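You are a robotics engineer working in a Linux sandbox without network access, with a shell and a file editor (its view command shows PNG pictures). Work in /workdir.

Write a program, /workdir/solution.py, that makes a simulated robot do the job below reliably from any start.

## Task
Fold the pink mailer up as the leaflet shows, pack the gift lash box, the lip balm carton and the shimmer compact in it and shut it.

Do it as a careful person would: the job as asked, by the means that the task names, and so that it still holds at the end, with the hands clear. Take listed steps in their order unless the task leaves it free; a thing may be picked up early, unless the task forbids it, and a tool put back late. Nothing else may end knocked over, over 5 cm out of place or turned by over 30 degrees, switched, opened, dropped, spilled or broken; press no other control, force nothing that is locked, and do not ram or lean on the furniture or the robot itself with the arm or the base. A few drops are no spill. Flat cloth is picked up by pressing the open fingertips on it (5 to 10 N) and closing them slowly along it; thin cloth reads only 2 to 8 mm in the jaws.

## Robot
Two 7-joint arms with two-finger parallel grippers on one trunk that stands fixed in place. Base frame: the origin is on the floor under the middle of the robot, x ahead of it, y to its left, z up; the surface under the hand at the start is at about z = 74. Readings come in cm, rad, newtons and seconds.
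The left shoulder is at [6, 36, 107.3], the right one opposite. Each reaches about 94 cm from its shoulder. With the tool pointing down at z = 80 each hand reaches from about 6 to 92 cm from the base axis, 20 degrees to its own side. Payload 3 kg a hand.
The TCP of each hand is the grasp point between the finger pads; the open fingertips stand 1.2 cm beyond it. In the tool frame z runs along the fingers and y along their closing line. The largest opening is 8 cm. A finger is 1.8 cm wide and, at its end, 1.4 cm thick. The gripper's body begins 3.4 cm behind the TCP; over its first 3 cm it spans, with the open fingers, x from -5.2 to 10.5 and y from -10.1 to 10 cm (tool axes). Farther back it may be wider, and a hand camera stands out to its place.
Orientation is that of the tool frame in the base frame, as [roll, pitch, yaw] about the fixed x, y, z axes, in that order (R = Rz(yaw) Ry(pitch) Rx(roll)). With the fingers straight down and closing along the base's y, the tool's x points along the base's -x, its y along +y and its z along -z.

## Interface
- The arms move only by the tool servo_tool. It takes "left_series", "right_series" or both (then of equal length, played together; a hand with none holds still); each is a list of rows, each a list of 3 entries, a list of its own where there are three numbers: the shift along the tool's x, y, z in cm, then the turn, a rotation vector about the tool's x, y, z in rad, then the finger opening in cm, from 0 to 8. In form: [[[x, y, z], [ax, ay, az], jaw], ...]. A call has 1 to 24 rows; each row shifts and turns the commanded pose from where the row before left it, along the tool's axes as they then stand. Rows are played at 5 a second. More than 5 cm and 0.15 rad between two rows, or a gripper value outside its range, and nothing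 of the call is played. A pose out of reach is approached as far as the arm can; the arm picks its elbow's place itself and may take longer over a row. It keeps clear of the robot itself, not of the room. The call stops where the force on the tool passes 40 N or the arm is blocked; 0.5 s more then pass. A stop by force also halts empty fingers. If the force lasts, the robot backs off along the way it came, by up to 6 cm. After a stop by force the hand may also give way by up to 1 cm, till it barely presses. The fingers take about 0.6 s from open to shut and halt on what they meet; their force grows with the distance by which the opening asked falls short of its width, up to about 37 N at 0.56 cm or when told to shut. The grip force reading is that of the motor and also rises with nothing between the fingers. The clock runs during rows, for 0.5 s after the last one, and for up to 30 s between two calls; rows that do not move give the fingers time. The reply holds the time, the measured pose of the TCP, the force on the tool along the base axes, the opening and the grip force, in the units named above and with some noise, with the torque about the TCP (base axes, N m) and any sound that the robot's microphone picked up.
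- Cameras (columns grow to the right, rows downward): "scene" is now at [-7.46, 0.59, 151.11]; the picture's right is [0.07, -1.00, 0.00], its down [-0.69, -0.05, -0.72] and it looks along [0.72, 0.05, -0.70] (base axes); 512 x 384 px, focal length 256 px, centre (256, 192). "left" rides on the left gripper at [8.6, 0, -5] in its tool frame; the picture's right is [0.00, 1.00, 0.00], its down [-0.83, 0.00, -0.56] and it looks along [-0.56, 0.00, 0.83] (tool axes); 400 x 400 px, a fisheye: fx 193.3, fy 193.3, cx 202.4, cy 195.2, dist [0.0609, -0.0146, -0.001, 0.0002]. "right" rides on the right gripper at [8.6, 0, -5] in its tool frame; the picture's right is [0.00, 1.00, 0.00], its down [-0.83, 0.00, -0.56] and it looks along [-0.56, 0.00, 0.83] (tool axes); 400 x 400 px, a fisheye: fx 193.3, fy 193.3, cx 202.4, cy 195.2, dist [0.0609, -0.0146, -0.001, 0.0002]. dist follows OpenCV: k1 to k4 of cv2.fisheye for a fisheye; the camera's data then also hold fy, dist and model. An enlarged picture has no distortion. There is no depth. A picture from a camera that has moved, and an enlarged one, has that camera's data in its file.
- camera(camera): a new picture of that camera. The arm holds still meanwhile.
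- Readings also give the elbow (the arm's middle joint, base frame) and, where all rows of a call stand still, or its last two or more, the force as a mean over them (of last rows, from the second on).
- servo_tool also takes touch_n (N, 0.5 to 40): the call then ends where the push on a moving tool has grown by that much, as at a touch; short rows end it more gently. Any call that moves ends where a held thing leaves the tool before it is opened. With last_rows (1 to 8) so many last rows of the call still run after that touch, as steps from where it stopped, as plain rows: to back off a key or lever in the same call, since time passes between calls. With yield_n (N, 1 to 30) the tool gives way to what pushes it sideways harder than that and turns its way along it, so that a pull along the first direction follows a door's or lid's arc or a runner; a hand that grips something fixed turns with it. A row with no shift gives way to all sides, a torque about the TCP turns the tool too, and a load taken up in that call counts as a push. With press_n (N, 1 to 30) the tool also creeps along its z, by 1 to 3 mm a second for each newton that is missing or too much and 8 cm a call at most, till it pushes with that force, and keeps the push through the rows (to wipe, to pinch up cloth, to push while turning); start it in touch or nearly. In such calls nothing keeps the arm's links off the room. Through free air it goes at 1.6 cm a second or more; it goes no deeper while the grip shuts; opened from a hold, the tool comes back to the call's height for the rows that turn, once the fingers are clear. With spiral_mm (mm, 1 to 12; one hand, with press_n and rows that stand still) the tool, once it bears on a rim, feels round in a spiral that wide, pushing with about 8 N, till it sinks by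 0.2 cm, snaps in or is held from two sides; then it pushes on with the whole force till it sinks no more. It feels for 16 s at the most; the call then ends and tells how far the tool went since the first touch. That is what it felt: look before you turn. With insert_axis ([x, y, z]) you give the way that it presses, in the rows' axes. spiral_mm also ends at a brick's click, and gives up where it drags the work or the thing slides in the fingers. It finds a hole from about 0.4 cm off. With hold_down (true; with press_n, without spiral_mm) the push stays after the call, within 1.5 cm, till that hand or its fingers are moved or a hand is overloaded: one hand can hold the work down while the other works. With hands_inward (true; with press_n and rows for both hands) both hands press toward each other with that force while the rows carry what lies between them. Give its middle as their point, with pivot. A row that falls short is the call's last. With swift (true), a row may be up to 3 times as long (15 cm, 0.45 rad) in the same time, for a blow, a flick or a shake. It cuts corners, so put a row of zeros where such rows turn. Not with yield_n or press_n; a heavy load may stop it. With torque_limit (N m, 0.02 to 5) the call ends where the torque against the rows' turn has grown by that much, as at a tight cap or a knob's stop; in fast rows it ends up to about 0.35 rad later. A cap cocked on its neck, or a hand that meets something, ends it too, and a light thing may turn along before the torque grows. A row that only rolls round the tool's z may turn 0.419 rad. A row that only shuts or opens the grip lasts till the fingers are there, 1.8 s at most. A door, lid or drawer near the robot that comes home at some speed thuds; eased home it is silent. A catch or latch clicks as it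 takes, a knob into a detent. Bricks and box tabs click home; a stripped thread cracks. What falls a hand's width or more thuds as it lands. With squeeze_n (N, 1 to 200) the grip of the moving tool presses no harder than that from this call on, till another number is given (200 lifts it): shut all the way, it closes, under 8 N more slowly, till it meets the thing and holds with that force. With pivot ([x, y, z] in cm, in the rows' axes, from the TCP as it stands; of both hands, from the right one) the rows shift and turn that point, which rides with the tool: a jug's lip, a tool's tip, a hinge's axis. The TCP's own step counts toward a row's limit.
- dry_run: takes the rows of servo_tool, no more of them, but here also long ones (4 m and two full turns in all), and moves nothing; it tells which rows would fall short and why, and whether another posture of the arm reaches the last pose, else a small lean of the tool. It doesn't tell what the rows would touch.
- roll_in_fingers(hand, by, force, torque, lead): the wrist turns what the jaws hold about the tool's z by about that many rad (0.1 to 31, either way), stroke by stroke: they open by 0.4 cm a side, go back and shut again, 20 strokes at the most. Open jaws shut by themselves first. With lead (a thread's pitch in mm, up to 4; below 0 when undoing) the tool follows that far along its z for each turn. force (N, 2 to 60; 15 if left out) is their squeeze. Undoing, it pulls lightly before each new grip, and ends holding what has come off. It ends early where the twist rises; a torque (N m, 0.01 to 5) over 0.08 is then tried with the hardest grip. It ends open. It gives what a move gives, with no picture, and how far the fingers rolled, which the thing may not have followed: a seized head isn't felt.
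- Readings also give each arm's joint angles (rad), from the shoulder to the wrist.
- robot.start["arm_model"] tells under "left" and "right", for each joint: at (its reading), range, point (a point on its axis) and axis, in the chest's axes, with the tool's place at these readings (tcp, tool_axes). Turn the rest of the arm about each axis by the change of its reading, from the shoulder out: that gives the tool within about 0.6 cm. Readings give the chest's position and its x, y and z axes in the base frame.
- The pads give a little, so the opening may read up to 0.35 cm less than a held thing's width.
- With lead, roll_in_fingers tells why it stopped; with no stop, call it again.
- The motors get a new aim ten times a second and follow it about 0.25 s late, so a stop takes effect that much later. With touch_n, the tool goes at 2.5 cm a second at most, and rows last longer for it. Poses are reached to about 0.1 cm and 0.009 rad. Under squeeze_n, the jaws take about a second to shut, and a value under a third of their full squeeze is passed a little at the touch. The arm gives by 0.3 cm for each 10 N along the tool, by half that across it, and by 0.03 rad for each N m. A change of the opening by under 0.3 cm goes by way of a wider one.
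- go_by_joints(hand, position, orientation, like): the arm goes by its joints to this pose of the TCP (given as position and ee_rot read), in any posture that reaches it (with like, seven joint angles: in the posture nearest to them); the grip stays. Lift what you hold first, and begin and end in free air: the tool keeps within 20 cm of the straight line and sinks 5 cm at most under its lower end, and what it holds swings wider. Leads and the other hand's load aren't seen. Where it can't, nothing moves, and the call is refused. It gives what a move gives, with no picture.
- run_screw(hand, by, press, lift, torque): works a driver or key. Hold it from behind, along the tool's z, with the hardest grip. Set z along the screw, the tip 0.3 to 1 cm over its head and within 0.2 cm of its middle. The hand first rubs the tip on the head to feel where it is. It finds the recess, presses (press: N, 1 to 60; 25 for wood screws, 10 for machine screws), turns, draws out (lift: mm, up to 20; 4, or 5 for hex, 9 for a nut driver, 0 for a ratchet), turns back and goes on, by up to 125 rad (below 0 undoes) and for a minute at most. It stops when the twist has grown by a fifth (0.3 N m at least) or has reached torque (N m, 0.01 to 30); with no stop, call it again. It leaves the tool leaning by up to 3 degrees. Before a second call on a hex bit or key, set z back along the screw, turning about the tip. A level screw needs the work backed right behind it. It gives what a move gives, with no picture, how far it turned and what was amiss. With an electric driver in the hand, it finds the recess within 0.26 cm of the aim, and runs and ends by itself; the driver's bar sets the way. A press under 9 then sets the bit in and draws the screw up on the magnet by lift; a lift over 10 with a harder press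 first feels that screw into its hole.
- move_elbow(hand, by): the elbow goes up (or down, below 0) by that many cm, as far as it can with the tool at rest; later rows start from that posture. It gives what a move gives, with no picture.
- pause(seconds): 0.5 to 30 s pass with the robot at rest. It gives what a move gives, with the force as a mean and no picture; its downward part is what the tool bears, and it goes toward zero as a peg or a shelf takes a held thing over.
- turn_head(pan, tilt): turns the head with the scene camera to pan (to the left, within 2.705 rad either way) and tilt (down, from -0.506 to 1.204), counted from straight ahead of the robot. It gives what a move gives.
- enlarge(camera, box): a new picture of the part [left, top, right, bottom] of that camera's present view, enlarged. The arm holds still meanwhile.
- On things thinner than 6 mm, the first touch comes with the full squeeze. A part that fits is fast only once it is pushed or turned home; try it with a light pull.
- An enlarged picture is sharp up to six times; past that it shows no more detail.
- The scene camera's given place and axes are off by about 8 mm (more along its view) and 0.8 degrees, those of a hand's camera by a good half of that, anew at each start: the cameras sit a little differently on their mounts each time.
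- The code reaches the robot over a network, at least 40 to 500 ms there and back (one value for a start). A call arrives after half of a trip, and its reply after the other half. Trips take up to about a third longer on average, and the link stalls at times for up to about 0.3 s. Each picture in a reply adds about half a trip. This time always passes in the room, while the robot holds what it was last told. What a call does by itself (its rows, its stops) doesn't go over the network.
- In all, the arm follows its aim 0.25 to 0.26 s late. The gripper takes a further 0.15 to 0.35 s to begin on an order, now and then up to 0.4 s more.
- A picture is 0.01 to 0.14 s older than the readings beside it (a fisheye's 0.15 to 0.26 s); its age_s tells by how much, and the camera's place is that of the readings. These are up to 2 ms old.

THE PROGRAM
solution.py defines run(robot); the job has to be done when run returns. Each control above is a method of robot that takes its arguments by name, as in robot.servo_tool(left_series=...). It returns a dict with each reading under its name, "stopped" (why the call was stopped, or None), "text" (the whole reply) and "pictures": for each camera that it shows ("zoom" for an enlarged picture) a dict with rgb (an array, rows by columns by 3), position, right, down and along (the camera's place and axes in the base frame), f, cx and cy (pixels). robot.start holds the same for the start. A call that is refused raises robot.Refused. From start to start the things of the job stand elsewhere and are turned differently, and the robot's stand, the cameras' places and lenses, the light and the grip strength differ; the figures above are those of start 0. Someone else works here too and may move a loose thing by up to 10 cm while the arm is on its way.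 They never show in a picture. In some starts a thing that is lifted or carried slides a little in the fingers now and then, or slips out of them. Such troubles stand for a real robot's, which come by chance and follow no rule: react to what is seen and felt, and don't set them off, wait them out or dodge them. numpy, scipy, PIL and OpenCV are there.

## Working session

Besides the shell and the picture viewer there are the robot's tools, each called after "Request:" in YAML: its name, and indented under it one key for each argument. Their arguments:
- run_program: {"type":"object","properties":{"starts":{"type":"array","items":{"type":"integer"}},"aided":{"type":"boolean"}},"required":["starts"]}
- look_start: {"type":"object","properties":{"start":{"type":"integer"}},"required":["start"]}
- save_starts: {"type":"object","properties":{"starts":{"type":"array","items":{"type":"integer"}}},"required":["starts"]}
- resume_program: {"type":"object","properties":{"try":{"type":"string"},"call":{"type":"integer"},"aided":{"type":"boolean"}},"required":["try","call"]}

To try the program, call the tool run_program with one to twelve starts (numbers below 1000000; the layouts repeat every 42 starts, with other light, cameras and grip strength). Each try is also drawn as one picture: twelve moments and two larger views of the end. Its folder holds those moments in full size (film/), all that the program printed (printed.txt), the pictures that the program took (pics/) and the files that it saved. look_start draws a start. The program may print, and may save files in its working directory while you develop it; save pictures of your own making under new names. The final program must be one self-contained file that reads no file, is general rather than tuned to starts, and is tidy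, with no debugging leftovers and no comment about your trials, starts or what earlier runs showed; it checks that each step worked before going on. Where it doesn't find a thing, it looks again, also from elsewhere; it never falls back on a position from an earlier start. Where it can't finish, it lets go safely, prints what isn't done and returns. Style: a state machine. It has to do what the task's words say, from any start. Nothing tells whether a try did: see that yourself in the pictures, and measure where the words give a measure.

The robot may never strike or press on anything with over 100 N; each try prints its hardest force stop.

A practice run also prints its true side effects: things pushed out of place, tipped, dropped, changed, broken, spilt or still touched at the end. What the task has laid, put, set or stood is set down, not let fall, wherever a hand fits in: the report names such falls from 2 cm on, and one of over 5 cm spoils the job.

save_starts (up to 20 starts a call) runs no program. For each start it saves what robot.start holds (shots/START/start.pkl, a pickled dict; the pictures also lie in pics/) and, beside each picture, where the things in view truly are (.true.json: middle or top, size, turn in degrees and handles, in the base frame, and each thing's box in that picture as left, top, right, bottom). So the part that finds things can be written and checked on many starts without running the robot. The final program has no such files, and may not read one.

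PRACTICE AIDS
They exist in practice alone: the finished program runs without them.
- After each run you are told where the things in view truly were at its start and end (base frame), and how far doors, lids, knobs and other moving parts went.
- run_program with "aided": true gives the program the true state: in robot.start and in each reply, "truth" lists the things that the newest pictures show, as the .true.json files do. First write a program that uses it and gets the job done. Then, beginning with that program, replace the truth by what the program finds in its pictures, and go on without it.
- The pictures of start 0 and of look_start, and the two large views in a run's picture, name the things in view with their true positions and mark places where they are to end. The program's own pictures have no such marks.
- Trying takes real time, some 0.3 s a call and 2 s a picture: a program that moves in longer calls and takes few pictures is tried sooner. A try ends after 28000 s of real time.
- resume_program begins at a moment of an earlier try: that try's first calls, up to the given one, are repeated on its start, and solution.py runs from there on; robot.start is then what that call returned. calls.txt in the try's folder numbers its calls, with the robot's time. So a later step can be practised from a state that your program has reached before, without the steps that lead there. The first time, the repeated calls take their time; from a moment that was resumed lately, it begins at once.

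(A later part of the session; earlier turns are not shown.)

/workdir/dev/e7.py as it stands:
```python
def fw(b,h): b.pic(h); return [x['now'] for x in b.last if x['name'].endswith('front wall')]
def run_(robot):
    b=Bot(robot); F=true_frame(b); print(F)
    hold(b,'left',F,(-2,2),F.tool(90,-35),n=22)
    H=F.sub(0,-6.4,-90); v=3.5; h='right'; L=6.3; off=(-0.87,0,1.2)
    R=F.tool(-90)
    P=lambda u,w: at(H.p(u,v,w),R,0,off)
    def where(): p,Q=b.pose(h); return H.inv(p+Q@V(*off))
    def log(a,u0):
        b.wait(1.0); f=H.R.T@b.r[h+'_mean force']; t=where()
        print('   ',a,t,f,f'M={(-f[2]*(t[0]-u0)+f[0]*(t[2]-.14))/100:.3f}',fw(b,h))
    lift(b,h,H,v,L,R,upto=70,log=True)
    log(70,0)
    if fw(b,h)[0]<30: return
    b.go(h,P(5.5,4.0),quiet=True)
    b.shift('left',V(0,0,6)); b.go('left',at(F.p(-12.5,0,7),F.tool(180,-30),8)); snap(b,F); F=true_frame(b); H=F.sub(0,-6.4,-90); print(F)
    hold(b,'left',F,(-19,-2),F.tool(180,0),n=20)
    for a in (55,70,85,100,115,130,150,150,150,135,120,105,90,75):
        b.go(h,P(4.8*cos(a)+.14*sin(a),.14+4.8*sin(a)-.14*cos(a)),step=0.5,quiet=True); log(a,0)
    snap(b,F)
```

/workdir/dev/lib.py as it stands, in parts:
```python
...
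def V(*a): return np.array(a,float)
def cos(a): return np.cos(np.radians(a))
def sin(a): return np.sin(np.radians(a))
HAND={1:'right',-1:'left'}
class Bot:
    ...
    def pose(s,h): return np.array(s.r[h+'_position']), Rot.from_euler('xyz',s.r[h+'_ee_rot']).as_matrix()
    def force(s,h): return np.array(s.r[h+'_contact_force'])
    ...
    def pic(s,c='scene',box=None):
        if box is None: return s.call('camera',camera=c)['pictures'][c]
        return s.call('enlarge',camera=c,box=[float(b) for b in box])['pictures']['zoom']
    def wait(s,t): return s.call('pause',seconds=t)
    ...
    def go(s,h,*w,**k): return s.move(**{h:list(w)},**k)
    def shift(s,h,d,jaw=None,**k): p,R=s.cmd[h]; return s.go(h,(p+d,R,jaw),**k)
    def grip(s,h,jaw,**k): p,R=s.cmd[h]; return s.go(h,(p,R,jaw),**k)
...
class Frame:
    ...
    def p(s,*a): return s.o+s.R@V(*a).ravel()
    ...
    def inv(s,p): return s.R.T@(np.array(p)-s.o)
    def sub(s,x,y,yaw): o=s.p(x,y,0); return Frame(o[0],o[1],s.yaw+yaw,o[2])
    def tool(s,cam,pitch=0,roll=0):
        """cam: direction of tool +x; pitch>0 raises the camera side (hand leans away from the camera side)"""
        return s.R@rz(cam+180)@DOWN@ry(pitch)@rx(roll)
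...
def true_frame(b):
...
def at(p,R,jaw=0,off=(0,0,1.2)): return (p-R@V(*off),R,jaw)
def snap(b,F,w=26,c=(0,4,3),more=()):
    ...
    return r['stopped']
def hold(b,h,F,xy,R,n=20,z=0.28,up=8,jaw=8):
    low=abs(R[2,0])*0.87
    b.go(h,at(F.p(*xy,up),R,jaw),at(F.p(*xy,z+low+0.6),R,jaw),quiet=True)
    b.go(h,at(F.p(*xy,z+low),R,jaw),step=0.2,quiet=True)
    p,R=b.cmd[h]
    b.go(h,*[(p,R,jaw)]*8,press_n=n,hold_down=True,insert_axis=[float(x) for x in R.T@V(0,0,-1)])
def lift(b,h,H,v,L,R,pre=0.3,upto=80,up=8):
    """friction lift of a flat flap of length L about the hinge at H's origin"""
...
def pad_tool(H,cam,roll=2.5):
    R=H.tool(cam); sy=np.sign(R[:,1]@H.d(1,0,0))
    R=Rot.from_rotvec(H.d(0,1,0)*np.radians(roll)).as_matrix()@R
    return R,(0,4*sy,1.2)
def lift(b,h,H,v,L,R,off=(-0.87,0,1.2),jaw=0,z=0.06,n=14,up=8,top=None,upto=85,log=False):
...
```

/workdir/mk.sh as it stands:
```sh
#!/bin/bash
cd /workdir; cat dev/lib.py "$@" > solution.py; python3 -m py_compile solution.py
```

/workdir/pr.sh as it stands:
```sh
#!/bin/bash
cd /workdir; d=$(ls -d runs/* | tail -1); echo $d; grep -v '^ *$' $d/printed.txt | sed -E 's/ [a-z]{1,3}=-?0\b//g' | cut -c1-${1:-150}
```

```bash
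cd /workdir && python3 - <<'E'
s=open('/workdir/dev/lib.py').read()
s=s.replace("def hold(b,h,F,xy,R,n=20,z=0.28,up=8,jaw=8):","def hold(b,h,F,xy,R,n=20,z=0.28,up=8,jaw=8,side=V(0,0,0)):")
s=s.replace("""    b.go(h,*[(p,R,jaw)]*8,press_n=n,hold_down=True,insert_axis=[float(x) for x in R.T@V(0,0,-1)])
""","""    kw=dict(press_n=n,hold_down=True,insert_axis=[float(x) for x in R.T@V(0,0,-1)])
    out=p-V(6,36 if h=='left' else -36,0); out[2]=0; out/=np.linalg.norm(out)
    d=(side-0.3*n*out)/22
    b.go(h,*[(p+d*min(1,i/5),R,jaw) for i in range(1,10)],**kw)
""")
open('/workdir/dev/lib.py','w').write(s)
s=open('/workdir/dev/e7.py').read()
s=s.replace("F.tool(90,-35),n=22)","F.tool(90,-35),n=20,side=F.d(0,-4,0))").replace("(-2,2)","(-3.5,3)")
s=s.replace("lift(b,h,H,v,L,R,upto=70,log=True)","Rp,op=pad_tool(H,90,3); lift(b,h,H,v+2.5,L,Rp,op,8,z=0.11,n=10,upto=50,log=True); print(b.force('left')); b.shift(h,H.d(3,0,0)); b.shift(h,V(0,0,5)); b.go(h,P(7,8),P(7,1))")
s=s.replace("if fw(b,h)[0]<30","if fw(b,h)[0]<15").replace("b.go(h,P(5.5,4.0),quiet=True)","")
s=s.replace("for a in (55,70","for a in (20,30,40,55,70")
open('/workdir/dev/e7.py','w').write(s)
E
./mk.sh dev/e7.py
```

```text
(no output)
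```

Request:
run_program:
  starts: [1]
  aided: true

```text
start 1: the program ran to its end; ended at 42 s after 20 calls; force stops 0; side effects: pr box is still touched; picture: runs/025_start1/film.png
truly, at the start (base frame, cm): pink mailer middle [55.9, 10.0, 74.1], turned -86.0 degrees; gift lash box middle [69.8, -24.9, 75.4], turned -7.0 degrees; pink mailer inside top [56.3, 10.0, 74.3], turned -86.0 degrees; lip balm carton middle [61.1, -23.9, 75.4], turned -7.0 degrees; shimmer compact middle [52.4, -22.8, 75.4], turned -97.0 degrees; pink mailer left back ear middle [64.3, 23.5, 74.1], turned to 0.0 degrees (shut 90.0, open 0.0); pink mailer left lid wing middle [74.1, 23.0, 74.1], turned to 0.0 degrees (shut 90.0, open 0.0); pink mailer left outer wall middle [54.9, 23.4, 74.1], turned to 0.0 degrees (shut 90.0, open 0.0); pink mailer left wall top middle [54.6, 26.9, 74.1], turned to 0.0 degrees (shut 90.0, open 0.0); pink mailer left inner wall middle [54.4, 30.3, 74.1], turned to 0.0 degrees (shut 90.0, open 0.0); pink mailer back wall middle [65.5, 10.7, 74.1], turned to -0.0 degrees (shut 90.0, open 0.0); pink mailer lid middle [74.8, 11.5, 74.1], turned to 0.0 degrees (shut 90.0, open 0.0); gift board middle [61.1, -23.9, 74.3], turned -97.0 degrees; pink mailer left front ear middle [45.6, 22.1, 74.1], turned to -0.0 degrees (shut 90.0, open 0.0); pink mailer tuck flap middle [83.8, 12.2, 74.1], turned to -0.0 degrees (shut 90.0, open 0.0); pink mailer front wall middle [46.5, 9.2, 74.1], turned to 0.0 degrees (shut 90.0, open 0.0)
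truly, at the end (base frame, cm): pink mailer middle [56.1, 9.9, 74.1], turned -85.0 degrees; gift lash box middle [69.8, -24.9, 75.4], turned -7.0 degrees; pink mailer inside top [56.5, 10.0, 74.3], turned -85.0 degrees; lip balm carton middle [61.1, -23.9, 75.4], turned -7.0 degrees; shimmer compact middle [52.4, -22.8, 75.4], turned -97.0 degrees; pink mailer front wall middle [46.6, 9.1, 74.2], turned to 1.2 degrees (shut 90.0, open 0.0); pink mailer back wall middle [65.6, 10.8, 74.1], turned to 0.0 degrees (shut 90.0, open 0.0); pink mailer left outer wall middle [54.9, 23.4, 74.1], turned to 0.0 degrees (shut 90.0, open 0.0); pink mailer right front ear middle [47.9, -3.7, 74.2], turned to -0.0 degrees (shut 90.0, open 0.0); pink mailer left back ear middle [64.3, 23.6, 74.2], turned to 0.0 degrees (shut 90.0, open 0.0); pink mailer left wall top middle [54.6, 26.8, 74.2], turned to -0.0 degrees (shut 90.0, open 0.0); pink mailer lid middle [75.0, 11.6, 74.2], turned to -0.0 degrees (shut 90.0, open 0.0); pink mailer left front ear middle [45.5, 21.9, 74.2], turned to 0.0 degrees (shut 90.0, open 0.0); pink mailer left inner wall middle [54.2, 30.3, 74.2], turned to -0.0 degrees (shut 90.0, open 0.0); pink mailer right back ear middle [66.6, -2.0, 74.2], turned to 0.0 degrees (shut 90.0, open 0.0); pink mailer left lid wing middle [74.0, 23.2, 74.1], turned to 0.0 degrees (shut 90.0, open 0.0)
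truly, parts that move: pink mailer left back ear turns from 90 (shut) to 0 (open) degrees: 0 at the start, 0 to 0 on the way, 0 at the end; pink mailer left lid wing turns from 90 (shut) to 0 (open) degrees: 0 at the start, 0 to 0 on the way, 0 at the end; pink mailer left outer wall turns from 90 (shut) to 0 (open) degrees: 0 at the start, 0 to 0 on the way, 0 at the end; pink mailer left wall top turns from 90 (shut) to 0 (open) degrees: 0 at the start, 0 to 0 on the way, -0 at the end; pink mailer left inner wall turns from 90 (shut) to 0 (open) degrees: 0 at the start, 0 to 0 on the way, -0 at the end; pink mailer back wall turns from 90 (shut) to 0 (open) degrees: -0 at the start, -0 to -0 on the way, 0 at the end; pink mailer lid turns from 90 (shut) to 0 (open) degrees: 0 at the start, 0 to 0 on the way, -0 at the end; pink mailer left front ear turns from 90 (shut) to 0 (open) degrees: -0 at the start, -0 to -0 on the way, 0 at the end
```

```bash
cd /workdir && ./pr.sh 150
```

```text
runs/025_start1
Frame(55.93,10.00,-85.50)
#4 t=11.5 l e [ 0.44 -0.1   0.03] 0.5d F [1.6, 2.3, 20.7] w 8.02 
   press [6.21 6.11 0.16] [ 4.92  1.32 -0.3 ]
   press [6.08 6.2  0.15] [9.13 1.29 1.1 ]
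    lift 12 [5.59 6.15 1.58] [-0.4   0.03 -0.1 ]  fw=1
    lift 30 [4.98 6.15 3.36] [-1.02 -0.22 -0.3 ]  fw=1
    lift 49 [3.8  6.2  5.01] [-0.1   0.01 -0.6 ]  fw=1
[ 2.5  1.2 19.4]
#15 t=33.3 r e [-0.09 -0.24  0.17] 0.1d F [0.3, -0.2, 0.5] w 8.01 
#16 t=34.5 r e [-0.2  -0.15  0.13] 0.2d F [0.1, -0.3, 0.6] w 8.01 
#17 t=38.9 r e [-0.04 -0.13  0.07] 0.1d F [0.3, 1.2, -0.4] w 0.01 
    70 [7.04 3.63 1.08] [-0.02  0.22  0.06] M=-0.004 [1.2]
```

```bash
cd /workdir && cat dev/lib.py && cat dev/e7.py && cat mk.sh pr.sh && ls runs
```

```text
import numpy as np
from scipy.spatial.transform import Rotation as Rot
np.set_printoptions(precision=2,suppress=True,linewidth=200)
def rz(a): return Rot.from_euler('z',a,degrees=True).as_matrix()
def ry(a): return Rot.from_euler('y',a,degrees=True).as_matrix()
def rx(a): return Rot.from_euler('x',a,degrees=True).as_matrix()
DOWN=np.diag([-1.,1,-1])
def V(*a): return np.array(a,float)
def cos(a): return np.cos(np.radians(a))
def sin(a): return np.sin(np.radians(a))
HAND={1:'right',-1:'left'}
class Bot:
    def __init__(s,robot):
        s.robot=robot; s.r=robot.start; s.T={}; s.n=0; s.last=[]
        s.upd(s.r)
        if 'left_position' not in s.r: s.call('pause',seconds=0.5)
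        s.cmd={h:s.pose(h) for h in ('left','right')}
        s.jaw={h:(8 if s.r[h+'_width']>7.8 else 0 if s.r[h+'_width']<1.2 else s.r[h+'_width']) for h in ('left','right')}
    def upd(s,r):
        if 'left_position' in r: s.r=r
        t=r.get('truth')
        if t:
            if isinstance(t,dict): t=t.get('things',[])
            for x in t: s.T[x['name']]=x
            s.last=t
        return r
    def call(s,name,**k):
        s.n+=1
        return s.upd(getattr(s.robot,name)(**k))
    def pose(s,h): return np.array(s.r[h+'_position']), Rot.from_euler('xyz',s.r[h+'_ee_rot']).as_matrix()
    def force(s,h): return np.array(s.r[h+'_contact_force'])
    def tip(s,h): p,R=s.pose(h); return p+1.2*R[:,2]
    def pic(s,c='scene',box=None):
        if box is None: return s.call('camera',camera=c)['pictures'][c]
        return s.call('enlarge',camera=c,box=[float(b) for b in box])['pictures']['zoom']
    def wait(s,t): return s.call('pause',seconds=t)
    def move(s,left=None,right=None,step=3.0,astep=0.12,quiet=False,**kw):
        """each: list of (p,R,jaw) waypoints, same count for both"""
        W={h:w for h,w in (('left',left),('right',right)) if w}
        n=len(next(iter(W.values())))
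        seq={h:[] for h in W}; cur={h:s.cmd[h]+(s.jaw[h],) for h in W}
        for i in range(n):
            m=1
            for h in W:
                p,R,j=W[h][i]
                m=max(m,int(np.ceil(np.linalg.norm(p-cur[h][0])/step-1e-6)),int(np.ceil(Rot.from_matrix(cur[h][1].T@R).magnitude()/astep-1e-6)))
            for h in W:
                p,R,j=W[h][i]; p0,R0,j0=cur[h]
                if j is None: j=j0
                rv=Rot.from_matrix(R0.T@R).as_rotvec()
                for k in range(1,m+1): seq[h].append((p0+(p-p0)*k/m,R0@Rot.from_rotvec(rv*k/m).as_matrix(),j))
                cur[h]=(p,R,j)
        N=len(next(iter(seq.values())))
        for a in range(0,N,24):
            args={}
            for h in W:
                p0,R0=s.cmd[h] if a==0 else seq[h][a-1][:2]; rows=[]
                for p,R,j in seq[h][a:a+24]:
                    rows.append([[float(x) for x in R0.T@(p-p0)],[float(x) for x in Rot.from_matrix(R0.T@R).as_rotvec()],float(j)]); p0,R0=p,R
                    s.jaw[h]=j
                args[h+'_series']=rows
            r=s.call('servo_tool',**args,**kw)
            if r['stopped']: break
        bad=False
        for h in W:
            p,R=s.pose(h); far=np.linalg.norm(p-cur[h][0])>0.9 or Rot.from_matrix(R.T@cur[h][1]).magnitude()>0.06
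            bad=bad or (((far and 'press_n' not in kw) or r['stopped']) and 'touch_n' not in kw)
            if r['stopped'] or 'press_n' in kw or 'yield_n' in kw or far: s.cmd[h]=(p,R)
            else: s.cmd[h]=cur[h][:2]
        if not quiet or bad:
            for h in W:
                p,R=s.pose(h)
                print(f"#{s.n} t={r['time_s']} {h[0]} e",p-cur[h][0],f"{np.degrees(Rot.from_matrix(R.T@cur[h][1]).magnitude()):.1f}d F",r[h+'_contact_force'],'w',r[h+'_width'],(r['stopped'] or '')[:70])
        extra=[l for l in r['text'].split('\n') if not l.startswith(('left','right','time','chest','head','truth','stopped','stops so'))]
        if extra and (bad or any(w in r['text'] for w in('click','thud','heard','sound'))): print('   TEXT',' | '.join(extra)[:400])
        return r
    def go(s,h,*w,**k): return s.move(**{h:list(w)},**k)
    def shift(s,h,d,jaw=None,**k): p,R=s.cmd[h]; return s.go(h,(p+d,R,jaw),**k)
    def grip(s,h,jaw,**k): p,R=s.cmd[h]; return s.go(h,(p,R,jaw),**k)
PIV={'back wall':(0,6.4),'front wall':(0,-6.4),'left outer wall':(-10.33,0),'right outer wall':(10.33,0)}
class Frame:
    def __init__(s,x,y,yaw,z=74): s.o=V(x,y,z); s.yaw=yaw; s.R=rz(yaw)
    def p(s,*a): return s.o+s.R@V(*a).ravel()
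    def d(s,*a): return s.R@V(*a).ravel()
    def inv(s,p): return s.R.T@(np.array(p)-s.o)
    def sub(s,x,y,yaw): o=s.p(x,y,0); return Frame(o[0],o[1],s.yaw+yaw,o[2])
    def tool(s,cam,pitch=0,roll=0):
        """cam: direction of tool +x; pitch>0 raises the camera side (hand leans away from the camera side)"""
        return s.R@rz(cam+180)@DOWN@ry(pitch)@rx(roll)
    def __repr__(s): return f'Frame({s.o[0]:.2f},{s.o[1]:.2f},{s.yaw:.2f})'
def true_frame(b):
    m=b.T['pink mailer']; yaw=m['yaw']
    A=[(0,0)];B=[m['centre'][:2]]
    for x in b.last:
        n=x['name'][12:]
        if n in PIV: A.append(PIV[n]);B.append(x['pivot'][:2])
    A=np.array(A,float);B=np.array(B);a=A-A.mean(0);c=B-B.mean(0)
    if len(A)>2:
        y=np.degrees(np.arctan2((a[:,0]*c[:,1]-a[:,1]*c[:,0]).sum(),(a*c).sum())); yaw=yaw+np.clip((y-yaw+180)%360-180,-.5,.5)
    o=B.mean(0)-rz(yaw)[:2,:2]@A.mean(0)
    return Frame(o[0],o[1],yaw)
def at(p,R,jaw=0,off=(0,0,1.2)): return (p-R@V(*off),R,jaw)
def snap(b,F,w=26,c=(0,4,3),more=()):
    if not hasattr(b,'cam'): b.cam=b.pic('scene')
    P=b.cam; A={}
    for cc,ww in [(c,w)]+list(more):
        q=F.p(*cc)-P['position']; z=q@P['along']
        u=P['cx']+P['f']*(q@P['right'])/z; v=P['cy']+P['f']*(q@P['down'])/z; ww=P['f']*ww/z
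        r=b.pic('scene',[max(0,u-ww),max(0,v-ww*.75),min(512,u+ww),min(384,v+ww*.75)])
        for x in b.last:
            if 'now' in x: A[''.join(w[0] for w in x['name'].split()[2:])]=x['now']
    m=b.T['pink mailer']
    print(f'   snap#{b.n}',m['centre'],m['yaw'],'tilt',m['tilt'],' '.join(f'{k}={v:.0f}' for k,v in A.items())); return r
def touch(b,h,d,dist,n=3,step=0.06):
    r=b.shift(h,d*dist,step=step,touch_n=n)
    return r['stopped']
def hold(b,h,F,xy,R,n=20,z=0.28,up=8,jaw=8,side=V(0,0,0)):
    low=abs(R[2,0])*0.87
    b.go(h,at(F.p(*xy,up),R,jaw),at(F.p(*xy,z+low+0.6),R,jaw),quiet=True)
    b.go(h,at(F.p(*xy,z+low),R,jaw),step=0.2,quiet=True)
    p,R=b.cmd[h]
    kw=dict(press_n=n,hold_down=True,insert_axis=[float(x) for x in R.T@V(0,0,-1)])
    out=p-V(6,36 if h=='left' else -36,0); out[2]=0; out/=np.linalg.norm(out)
    d=(side-0.3*n*out)/22
    b.go(h,*[(p+d*min(1,i/5),R,jaw) for i in range(1,10)],**kw)
def lift(b,h,H,v,L,R,pre=0.3,upto=80,up=8):
    """friction lift of a flat flap of length L about the hinge at H's origin"""
    b.go(h,at(H.p(L+1.5,v,up),R),at(H.p(L+1.5,v,1.5),R),quiet=True)
    b.go(h,at(H.p(L+1.5,v,0.4),R),step=0.6,quiet=True)
    b.go(h,at(H.p(L+1.5,v,0.1),R),step=0.1,quiet=True)
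    b.go(h,at(H.p(L+0.1,v,0.1),R),step=0.06,touch_n=3,quiet=True)
    t=H.inv(b.tip(h)); print('   edge at',t-V(.87,0,0),'for',L,b.force(h))
    u0=t[0]-0.87-L
    path=[at(H.p(u0+0.87+(L-pre)*cos(a),v,0.1+(L-pre)*sin(a)),R) for a in np.linspace(0,upto,17)]
    b.go(h,*path[:2]); b.go(h,*path[2:7]); b.go(h,*path[7:])
def push_pose(H,v,a,r,R,jaw=0):
    """front bottom corner of the finger on the flap's outer face"""
    return at(H.p(0.87+r*cos(a)+0.14*sin(a),v,0.14+r*sin(a)-0.14*cos(a)),R,jaw)
def tail():
    for i in range(40): print(' '*100)
def run(robot):
    try: run_(robot)
    finally: tail()
def ang(b,h):
    b.pic(h); return ' '.join(f"{''.join(w[0] for w in x['name'].split()[2:])}={x['now']:.0f}" for x in b.last if 'now' in x and abs(x['now'])>0.6)
def pad_tool(H,cam,roll=2.5):
    R=H.tool(cam); sy=np.sign(R[:,1]@H.d(1,0,0))
    R=Rot.from_rotvec(H.d(0,1,0)*np.radians(roll)).as_matrix()@R
    return R,(0,4*sy,1.2)
def lift(b,h,H,v,L,R,off=(-0.87,0,1.2),jaw=0,z=0.06,n=14,up=8,top=None,upto=85,log=False):
    P=lambda u,w: at(H.p(u,v,w),R,jaw,off)
    def where(): p,Q=b.pose(h); return H.inv(p+Q@V(*off))
    def fu(): return H.R.T@b.force(h)
    b.go(h,P(L+0.7,up),P(L+0.7,1.2),quiet=True); b.go(h,P(L+0.7,0.5),step=0.4,quiet=True)
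    u=L-0.35; b.go(h,P(L+0.7,z),P(u,z),step=0.1,quiet=True)
    for i in range(4):
        f=fu()[0]; print('   press',where(),fu())
        if f>n-2.5: break
        u-=np.clip((n-f)/20,0.15,0.5); b.go(h,P(u,z),step=0.1,quiet=True)
    e=where()[0]; d=e-u; top=top or L-1.4
    def Q(a): return P(e-L+L*cos(a)-np.interp(a,[0,15,45],[d,d,0.2]),min(top,0.1+L*sin(a)))
    for A in (np.arange(1,13,0.8),np.arange(14,31,1.5),np.arange(33,upto+1,4)):
        b.go(h,*[Q(a) for a in A],quiet=True); print('    lift',f'{A[-1]:.0f}',where(),fu(),b.r['stopped'] or '',ang(b,h) if log else '')
def fw(b,h): b.pic(h); return [x['now'] for x in b.last if x['name'].endswith('front wall')]
def run_(robot):
    b=Bot(robot); F=true_frame(b); print(F)
    hold(b,'left',F,(-3.5,3),F.tool(90,-35),n=20,side=F.d(0,-4,0))
    H=F.sub(0,-6.4,-90); v=3.5; h='right'; L=6.3; off=(-0.87,0,1.2)
    R=F.tool(-90)
    P=lambda u,w: at(H.p(u,v,w),R,0,off)
    def where(): p,Q=b.pose(h); return H.inv(p+Q@V(*off))
    def log(a,u0):
        b.wait(1.0); f=H.R.T@b.r[h+'_mean force']; t=where()
        print('   ',a,t,f,f'M={(-f[2]*(t[0]-u0)+f[0]*(t[2]-.14))/100:.3f}',fw(b,h))
    Rp,op=pad_tool(H,90,3); lift(b,h,H,v+2.5,L,Rp,op,8,z=0.11,n=10,upto=50,log=True); print(b.force('left')); b.shift(h,H.d(3,0,0)); b.shift(h,V(0,0,5)); b.go(h,P(7,8),P(7,1))
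    log(70,0)
    if fw(b,h)[0]<15: return
    
    b.shift('left',V(0,0,6)); b.go('left',at(F.p(-12.5,0,7),F.tool(180,-30),8)); snap(b,F); F=true_frame(b); H=F.sub(0,-6.4,-90); print(F)
    hold(b,'left',F,(-19,-2),F.tool(180,0),n=20)
    for a in (20,30,40,55,70,85,100,115,130,150,150,150,135,120,105,90,75):
        b.go(h,P(4.8*cos(a)+.14*sin(a),.14+4.8*sin(a)-.14*cos(a)),step=0.5,quiet=True); log(a,0)
    snap(b,F)
#!/bin/bash
cd /workdir; cat dev/lib.py "$@" > solution.py; python3 -m py_compile solution.py
#!/bin/bash
cd /workdir; d=$(ls -d runs/* | tail -1); echo $d; grep -v '^ *$' $d/printed.txt | sed -E 's/ [a-z]{1,3}=-?0\b//g' | cut -c1-${1:-150}
003_start1
004_start1
005_start1
006_start1
007_start1
008_start1
009_start1
010_start1
011_start1
012_start1
013_start1
014_start1
015_start1
016_start1
017_start1
018_start1
019_start1
020_start1
021_start1
022_start1
023_start1
024_start1
025_start1
```

View /workdir/start0/pics/000_scene.png

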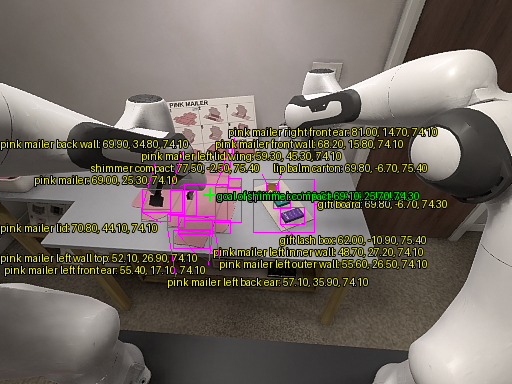

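```bash
cd /workdir
cat > dev/e8.py <<'E'
def fw(b,h): b.pic(h); return [x['now'] for x in b.last if x['name'].endswith('front wall')]
def rot(ax,a): return Rot.from_rotvec(np.array(ax)*np.radians(a)).as_matrix()
def run_(robot):
    b=Bot(robot); F=true_frame(b); print(F)
    h='right'; H=F.sub(0,-6.4,-90); v=4; L=6.3; W=7.2
    R0=F.tool(0); sy=np.sign(R0[:,1]@H.d(1,0,0))
    def P(u,w,roll,jaw=W,foot=W/2):
        # foot inner corner at (u,w); roll>0 raises the pad finger
        R=rot(H.d(0,1,0),-roll)@R0
        return at(H.p(u,v,w),R,jaw,(0,-sy*foot,1.2))
    def log(t):
        b.wait(0.5); p,R=b.pose(h); w=b.r[h+'_width']
        print(t,'pad',H.inv(p+R@V(0,sy*w/2,1.2)),'foot',H.inv(p+R@V(0,-sy*w/2,1.2)),'w',w,b.r[h+'_finger_force'],'F',H.R.T@b.r[h+'_mean force'],fw(b,h),b.T['pink mailer']['centre'],b.T['pink mailer']['tilt'])
    u=L-W
    b.go(h,P(u+0.8,8,-2.8),P(u+0.8,1.5,-2.8),quiet=True); b.go(h,P(u+0.8,0.5,-2.8),step=0.2,quiet=True)
    b.go(h,P(u-0.2,0.5,-2.8),step=0.1,quiet=True); log('pushed')
    u-=0.2
    b.go(h,P(u,0.28,-1.8),P(u,-0.3,-1.0),step=0.1,quiet=True); log('pressed')
    b.grip(h,0,squeeze_n=14); log('squeezed')
    last=-1
    for roll in (1,3,6,10,15,20,25,30):
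        b.go(h,*[P(u,-0.3+1.4*sin(max(0,a)),a,0) for a in np.linspace(last,roll,5)[1:]],quiet=True); last=roll; log(roll)
    b.wait(3)
    b.grip(h,8); b.shift(h,V(0,0,6)); log('off'); snap(b,F)
E
./mk.sh dev/e8.py
```

```text
(no output)
```

Request:
run_program:
  starts: [1]
  aided: true

```text
start 1: the program ran to its end; ended at 60 s after 42 calls; force stops 0; side effects: none; picture: runs/026_start1/film.png
truly, at the start (base frame, cm): pink mailer middle [55.9, 10.0, 74.1], turned -86.0 degrees; gift lash box middle [69.8, -24.9, 75.4], turned -7.0 degrees; pink mailer inside top [56.3, 10.0, 74.3], turned -86.0 degrees; lip balm carton middle [61.1, -23.9, 75.4], turned -7.0 degrees; shimmer compact middle [52.4, -22.8, 75.4], turned -97.0 degrees; pink mailer left back ear middle [64.3, 23.5, 74.1], turned to 0.0 degrees (shut 90.0, open 0.0); pink mailer left lid wing middle [74.1, 23.0, 74.1], turned to 0.0 degrees (shut 90.0, open 0.0); pink mailer left outer wall middle [54.9, 23.4, 74.1], turned to 0.0 degrees (shut 90.0, open 0.0); pink mailer left wall top middle [54.6, 26.9, 74.1], turned to 0.0 degrees (shut 90.0, open 0.0); pink mailer left inner wall middle [54.4, 30.3, 74.1], turned to 0.0 degrees (shut 90.0, open 0.0); pink mailer back wall middle [65.5, 10.7, 74.1], turned to -0.0 degrees (shut 90.0, open 0.0); pink mailer lid middle [74.8, 11.5, 74.1], turned to 0.0 degrees (shut 90.0, open 0.0); gift board middle [61.1, -23.9, 74.3], turned -97.0 degrees; pink mailer left front ear middle [45.6, 22.1, 74.1], turned to -0.0 degrees (shut 90.0, open 0.0); pink mailer tuck flap middle [83.8, 12.2, 74.1], turned to -0.0 degrees (shut 90.0, open 0.0); pink mailer front wall middle [46.5, 9.2, 74.1], turned to 0.0 degrees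 (shut 90.0, open 0.0)
truly, at the end (base frame, cm): pink mailer middle [56.5, 10.1, 74.2], turned -86.0 degrees; gift lash box middle [69.8, -24.9, 75.4], turned -7.0 degrees; pink mailer inside top [56.9, 10.1, 74.3], turned -86.0 degrees; lip balm carton middle [61.1, -23.9, 75.4], turned -7.0 degrees; shimmer compact middle [52.4, -22.8, 75.4], turned -97.0 degrees; pink mailer front wall middle [47.0, 9.3, 74.2], turned to 0.7 degrees (shut 90.0, open 0.0); pink mailer right front ear middle [48.1, -3.5, 74.2], turned to 0.7 degrees (shut 90.0, open 0.0); pink mailer right outer wall middle [57.6, -3.4, 74.2], turned to 0.3 degrees (shut 90.0, open 0.0); pink mailer right wall top middle [57.9, -6.9, 74.2], turned to -0.1 degrees (shut 90.0, open 0.0); pink mailer left front ear middle [46.1, 22.2, 74.2], turned to 0.2 degrees (shut 90.0, open 0.0); pink mailer right inner wall middle [58.1, -10.3, 74.2], turned to -0.0 degrees (shut 90.0, open 0.0); pink mailer back wall middle [66.1, 10.8, 74.2], turned to -0.0 degrees (shut 90.0, open 0.0); pink mailer left outer wall middle [55.5, 23.5, 74.2], turned to 0.2 degrees (shut 90.0, open 0.0); pink mailer right back ear middle [66.9, -2.0, 74.2], turned to 0.2 degrees (shut 90.0, open 0.0); pink mailer left wall top middle [55.2, 27.0, 74.2], turned to -0.1 degrees (shut 90.0, open 0.0); pink mailer left back ear middle [64.9, 23.6, 74.2], turned to 0.1 degrees (shut 90.0, open 0.0)
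truly, parts that move: pink mailer left back ear turns from 90 (shut) to 0 (open) degrees: 0 at the start, 0 to 0.1 on the way, 0.1 at the end; pink mailer left lid wing turns from 90 (shut) to 0 (open) degrees: 0 at the start, 0 to 0 on the way, 0 at the end; pink mailer left outer wall turns from 90 (shut) to 0 (open) degrees: 0 at the start, 0 to 0.2 on the way, 0.2 at the end; pink mailer left wall top turns from 90 (shut) to 0 (open) degrees: 0 at the start, -0.1 to 0 on the way, -0.1 at the end; pink mailer left inner wall turns from 90 (shut) to 0 (open) degrees: 0 at the start, 0 to 0 on the way, 0 at the end; pink mailer back wall turns from 90 (shut) to 0 (open) degrees: -0 at the start, -0.1 to -0 on the way, -0 at the end; pink mailer lid turns from 90 (shut) to 0 (open) degrees: 0 at the start, 0 to 0 on the way, 0 at the end; pink mailer left front ear turns from 90 (shut) to 0 (open) degrees: -0 at the start, -0 to 0.2 on the way, 0.2 at the end
```

```bash
cd /workdir && ./pr.sh 190
```

```text
runs/026_start1
Frame(55.93,10.00,-85.50)
pushed pad [6.13 4.1  0.18] foot [-1.06  4.08  0.5 ] w 7.2 0.0 F [-0.09  0.07  0.12] [-0.0] [56.1, 10.0, 74.1] 0
pressed pad [6.1  3.99 0.09] foot [-1.07  3.99  0.29] w 7.18 0.0 F [ 3.23  1.4  11.11] [0.0] [56.1, 10.0, 74.1] 0
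#9 t=20.5 r e [-0.11  0.12  0.58] 0.6d F [-5.5, -0.2, 13.0] w 5.26 
squeezed pad [5.21 3.88 0.15] foot [-0.05  3.87  0.29] w 5.26 11.0 F [ 6.2  -0.32 12.98] [0.5] [57.0, 10.0, 74.2] 0
1 pad [5.19 3.9  0.36] foot [0.03 3.89 0.34] w 5.16 13.3 F [ 5.87 -0.29 13.83] [2.2] [57.0, 10.0, 74.2] 0
3 pad [2.96 4.05 0.4 ] foot [1.73 4.05 0.34] w 1.23 1.3 F [-2.74 -0.11  7.5 ] [0.1] [55.8, 9.9, 74.2] 0
6 pad [2.57 4.09 0.42] foot [2.52 4.09 0.41] w 0.05 0.4 F [-0.77  0.89  4.95] [0.0] [55.6, 9.9, 74.2] 0
10 pad [2.57 4.1  0.64] foot [2.52 4.1  0.63] w 0.05 0.2 F [-0.24  0.18 -0.01] [0.0] [55.5, 9.8, 74.2] 0
15 pad [2.41 4.13 1.04] foot [2.36 4.13 1.02] w 0.05 0.0 F [ 0.05  0.17 -0.46] [0.0] [55.5, 9.8, 74.2] 0
20 pad [2.41 4.17 1.5 ] foot [2.36 4.17 1.48] w 0.05 0.1 F [-0.05 -0.03 -0.04] [0.0] [55.5, 9.8, 74.2] 0
25 pad [2.31 4.12 1.88] foot [2.27 4.12 1.86] w 0.05 0.0 F [-0.2  -0.15  0.05] [0.0] [55.5, 9.8, 74.2] 0
30 pad [2.13 4.   2.23] foot [2.09 4.   2.21] w 0.05 0.0 F [0.11 0.05 0.01] [0.0] [55.5, 9.8, 74.2] 0
#37 t=56.4 r e [-0.1   0.25  0.59] 1.0d F [-5.4, 0.5, 14.7] w 7.87 
#38 t=57.6 r e [-0.06 -0.04  0.18] 0.1d F [0.3, -0.1, 0.5] w 7.99 
off pad [ 5.53  4.04 10.38] foot [-1.39  4.02  6.37] w 7.99 0.0 F [0.17 0.05 0.06] [0.7] [56.5, 10.1, 74.2] 0
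   snap#42 [56.5, 10.1, 74.2] -86.0 tilt 0 fw=1 rfe=1
```

```bash
cd /workdir
cat >> dev/lib.py <<'E'
def rot(ax,a): return Rot.from_rotvec(np.array(ax)*np.radians(a)).as_matrix()
def now(b,h,name): b.pic(h); return [x['now'] for x in b.last if x['name'].endswith(name)]
E
cat > dev/e9.py <<'E'
def run_(robot):
    b=Bot(robot); F=true_frame(b); print(F)
    hold(b,'left',F,(-3.5,3),F.tool(90,-35),n=20,side=F.d(0,-3,0))
    H=F.sub(0,-6.4,-90); v=3.5; h='right'; L=6.3; off=(-0.87,0,1.2)
    R0=F.tool(-90)
    P=lambda u,w,phi=0: at(H.p(u,v,w),rot(H.d(0,1,0),phi)@R0,0,off)
    def where(): p,Q=b.pose(h); return H.inv(p+Q@V(*off))
    def fu(): return H.R.T@b.force(h)
    def log(t): print('   ',t,where(),fu(),now(b,h,'front wall'),b.T['pink mailer']['tilt'])
    z=0.08
    b.go(h,P(L+0.7,8),P(L+0.7,1.2),quiet=True); b.go(h,P(L+0.7,0.5),step=0.4,quiet=True)
    u=L-0.3; b.go(h,P(L+0.7,z),P(u,z),step=0.1,quiet=True); log('in')
    for i in range(3):
        f=fu()[0]
        if f>4.5: break
        u-=np.clip((6-f)/20,0.15,0.4); b.go(h,P(u,z),step=0.1,quiet=True); log('press')
    e=where()[0]; d=e-u
    def Q(w,phi,ew=None):
        ew=ew or w+0.1
        th=np.arcsin((ew-0.14)/L)
        return P(e-L+L*np.cos(th)-(ew-w)*np.tan(np.radians(phi))-d,w,phi)
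    b.go(h,*[Q(z+1.74*sin(a),a) for a in np.linspace(1,18,12)],quiet=True); log('pried')
    b.go(h,*[Q(w,18) for w in np.linspace(0.7,2,10)],quiet=True); log('up')
    b.go(h,*[Q(w,18) for w in np.linspace(2.2,3.4,6)],quiet=True); log('up')
    def S(a,r=4.6): return P(r*cos(a)+.14*sin(a),.14+r*sin(a)-.14*cos(a),np.interp(a,[40,80],[18,0]))
    for a in (45,60,75,90):
        b.go(h,S(a),step=0.4,quiet=True); log(a)
    b.shift(h,H.d(4,0,0)); log('off'); snap(b,F)
E
./mk.sh dev/e9.py
```

```text
(no output)
```

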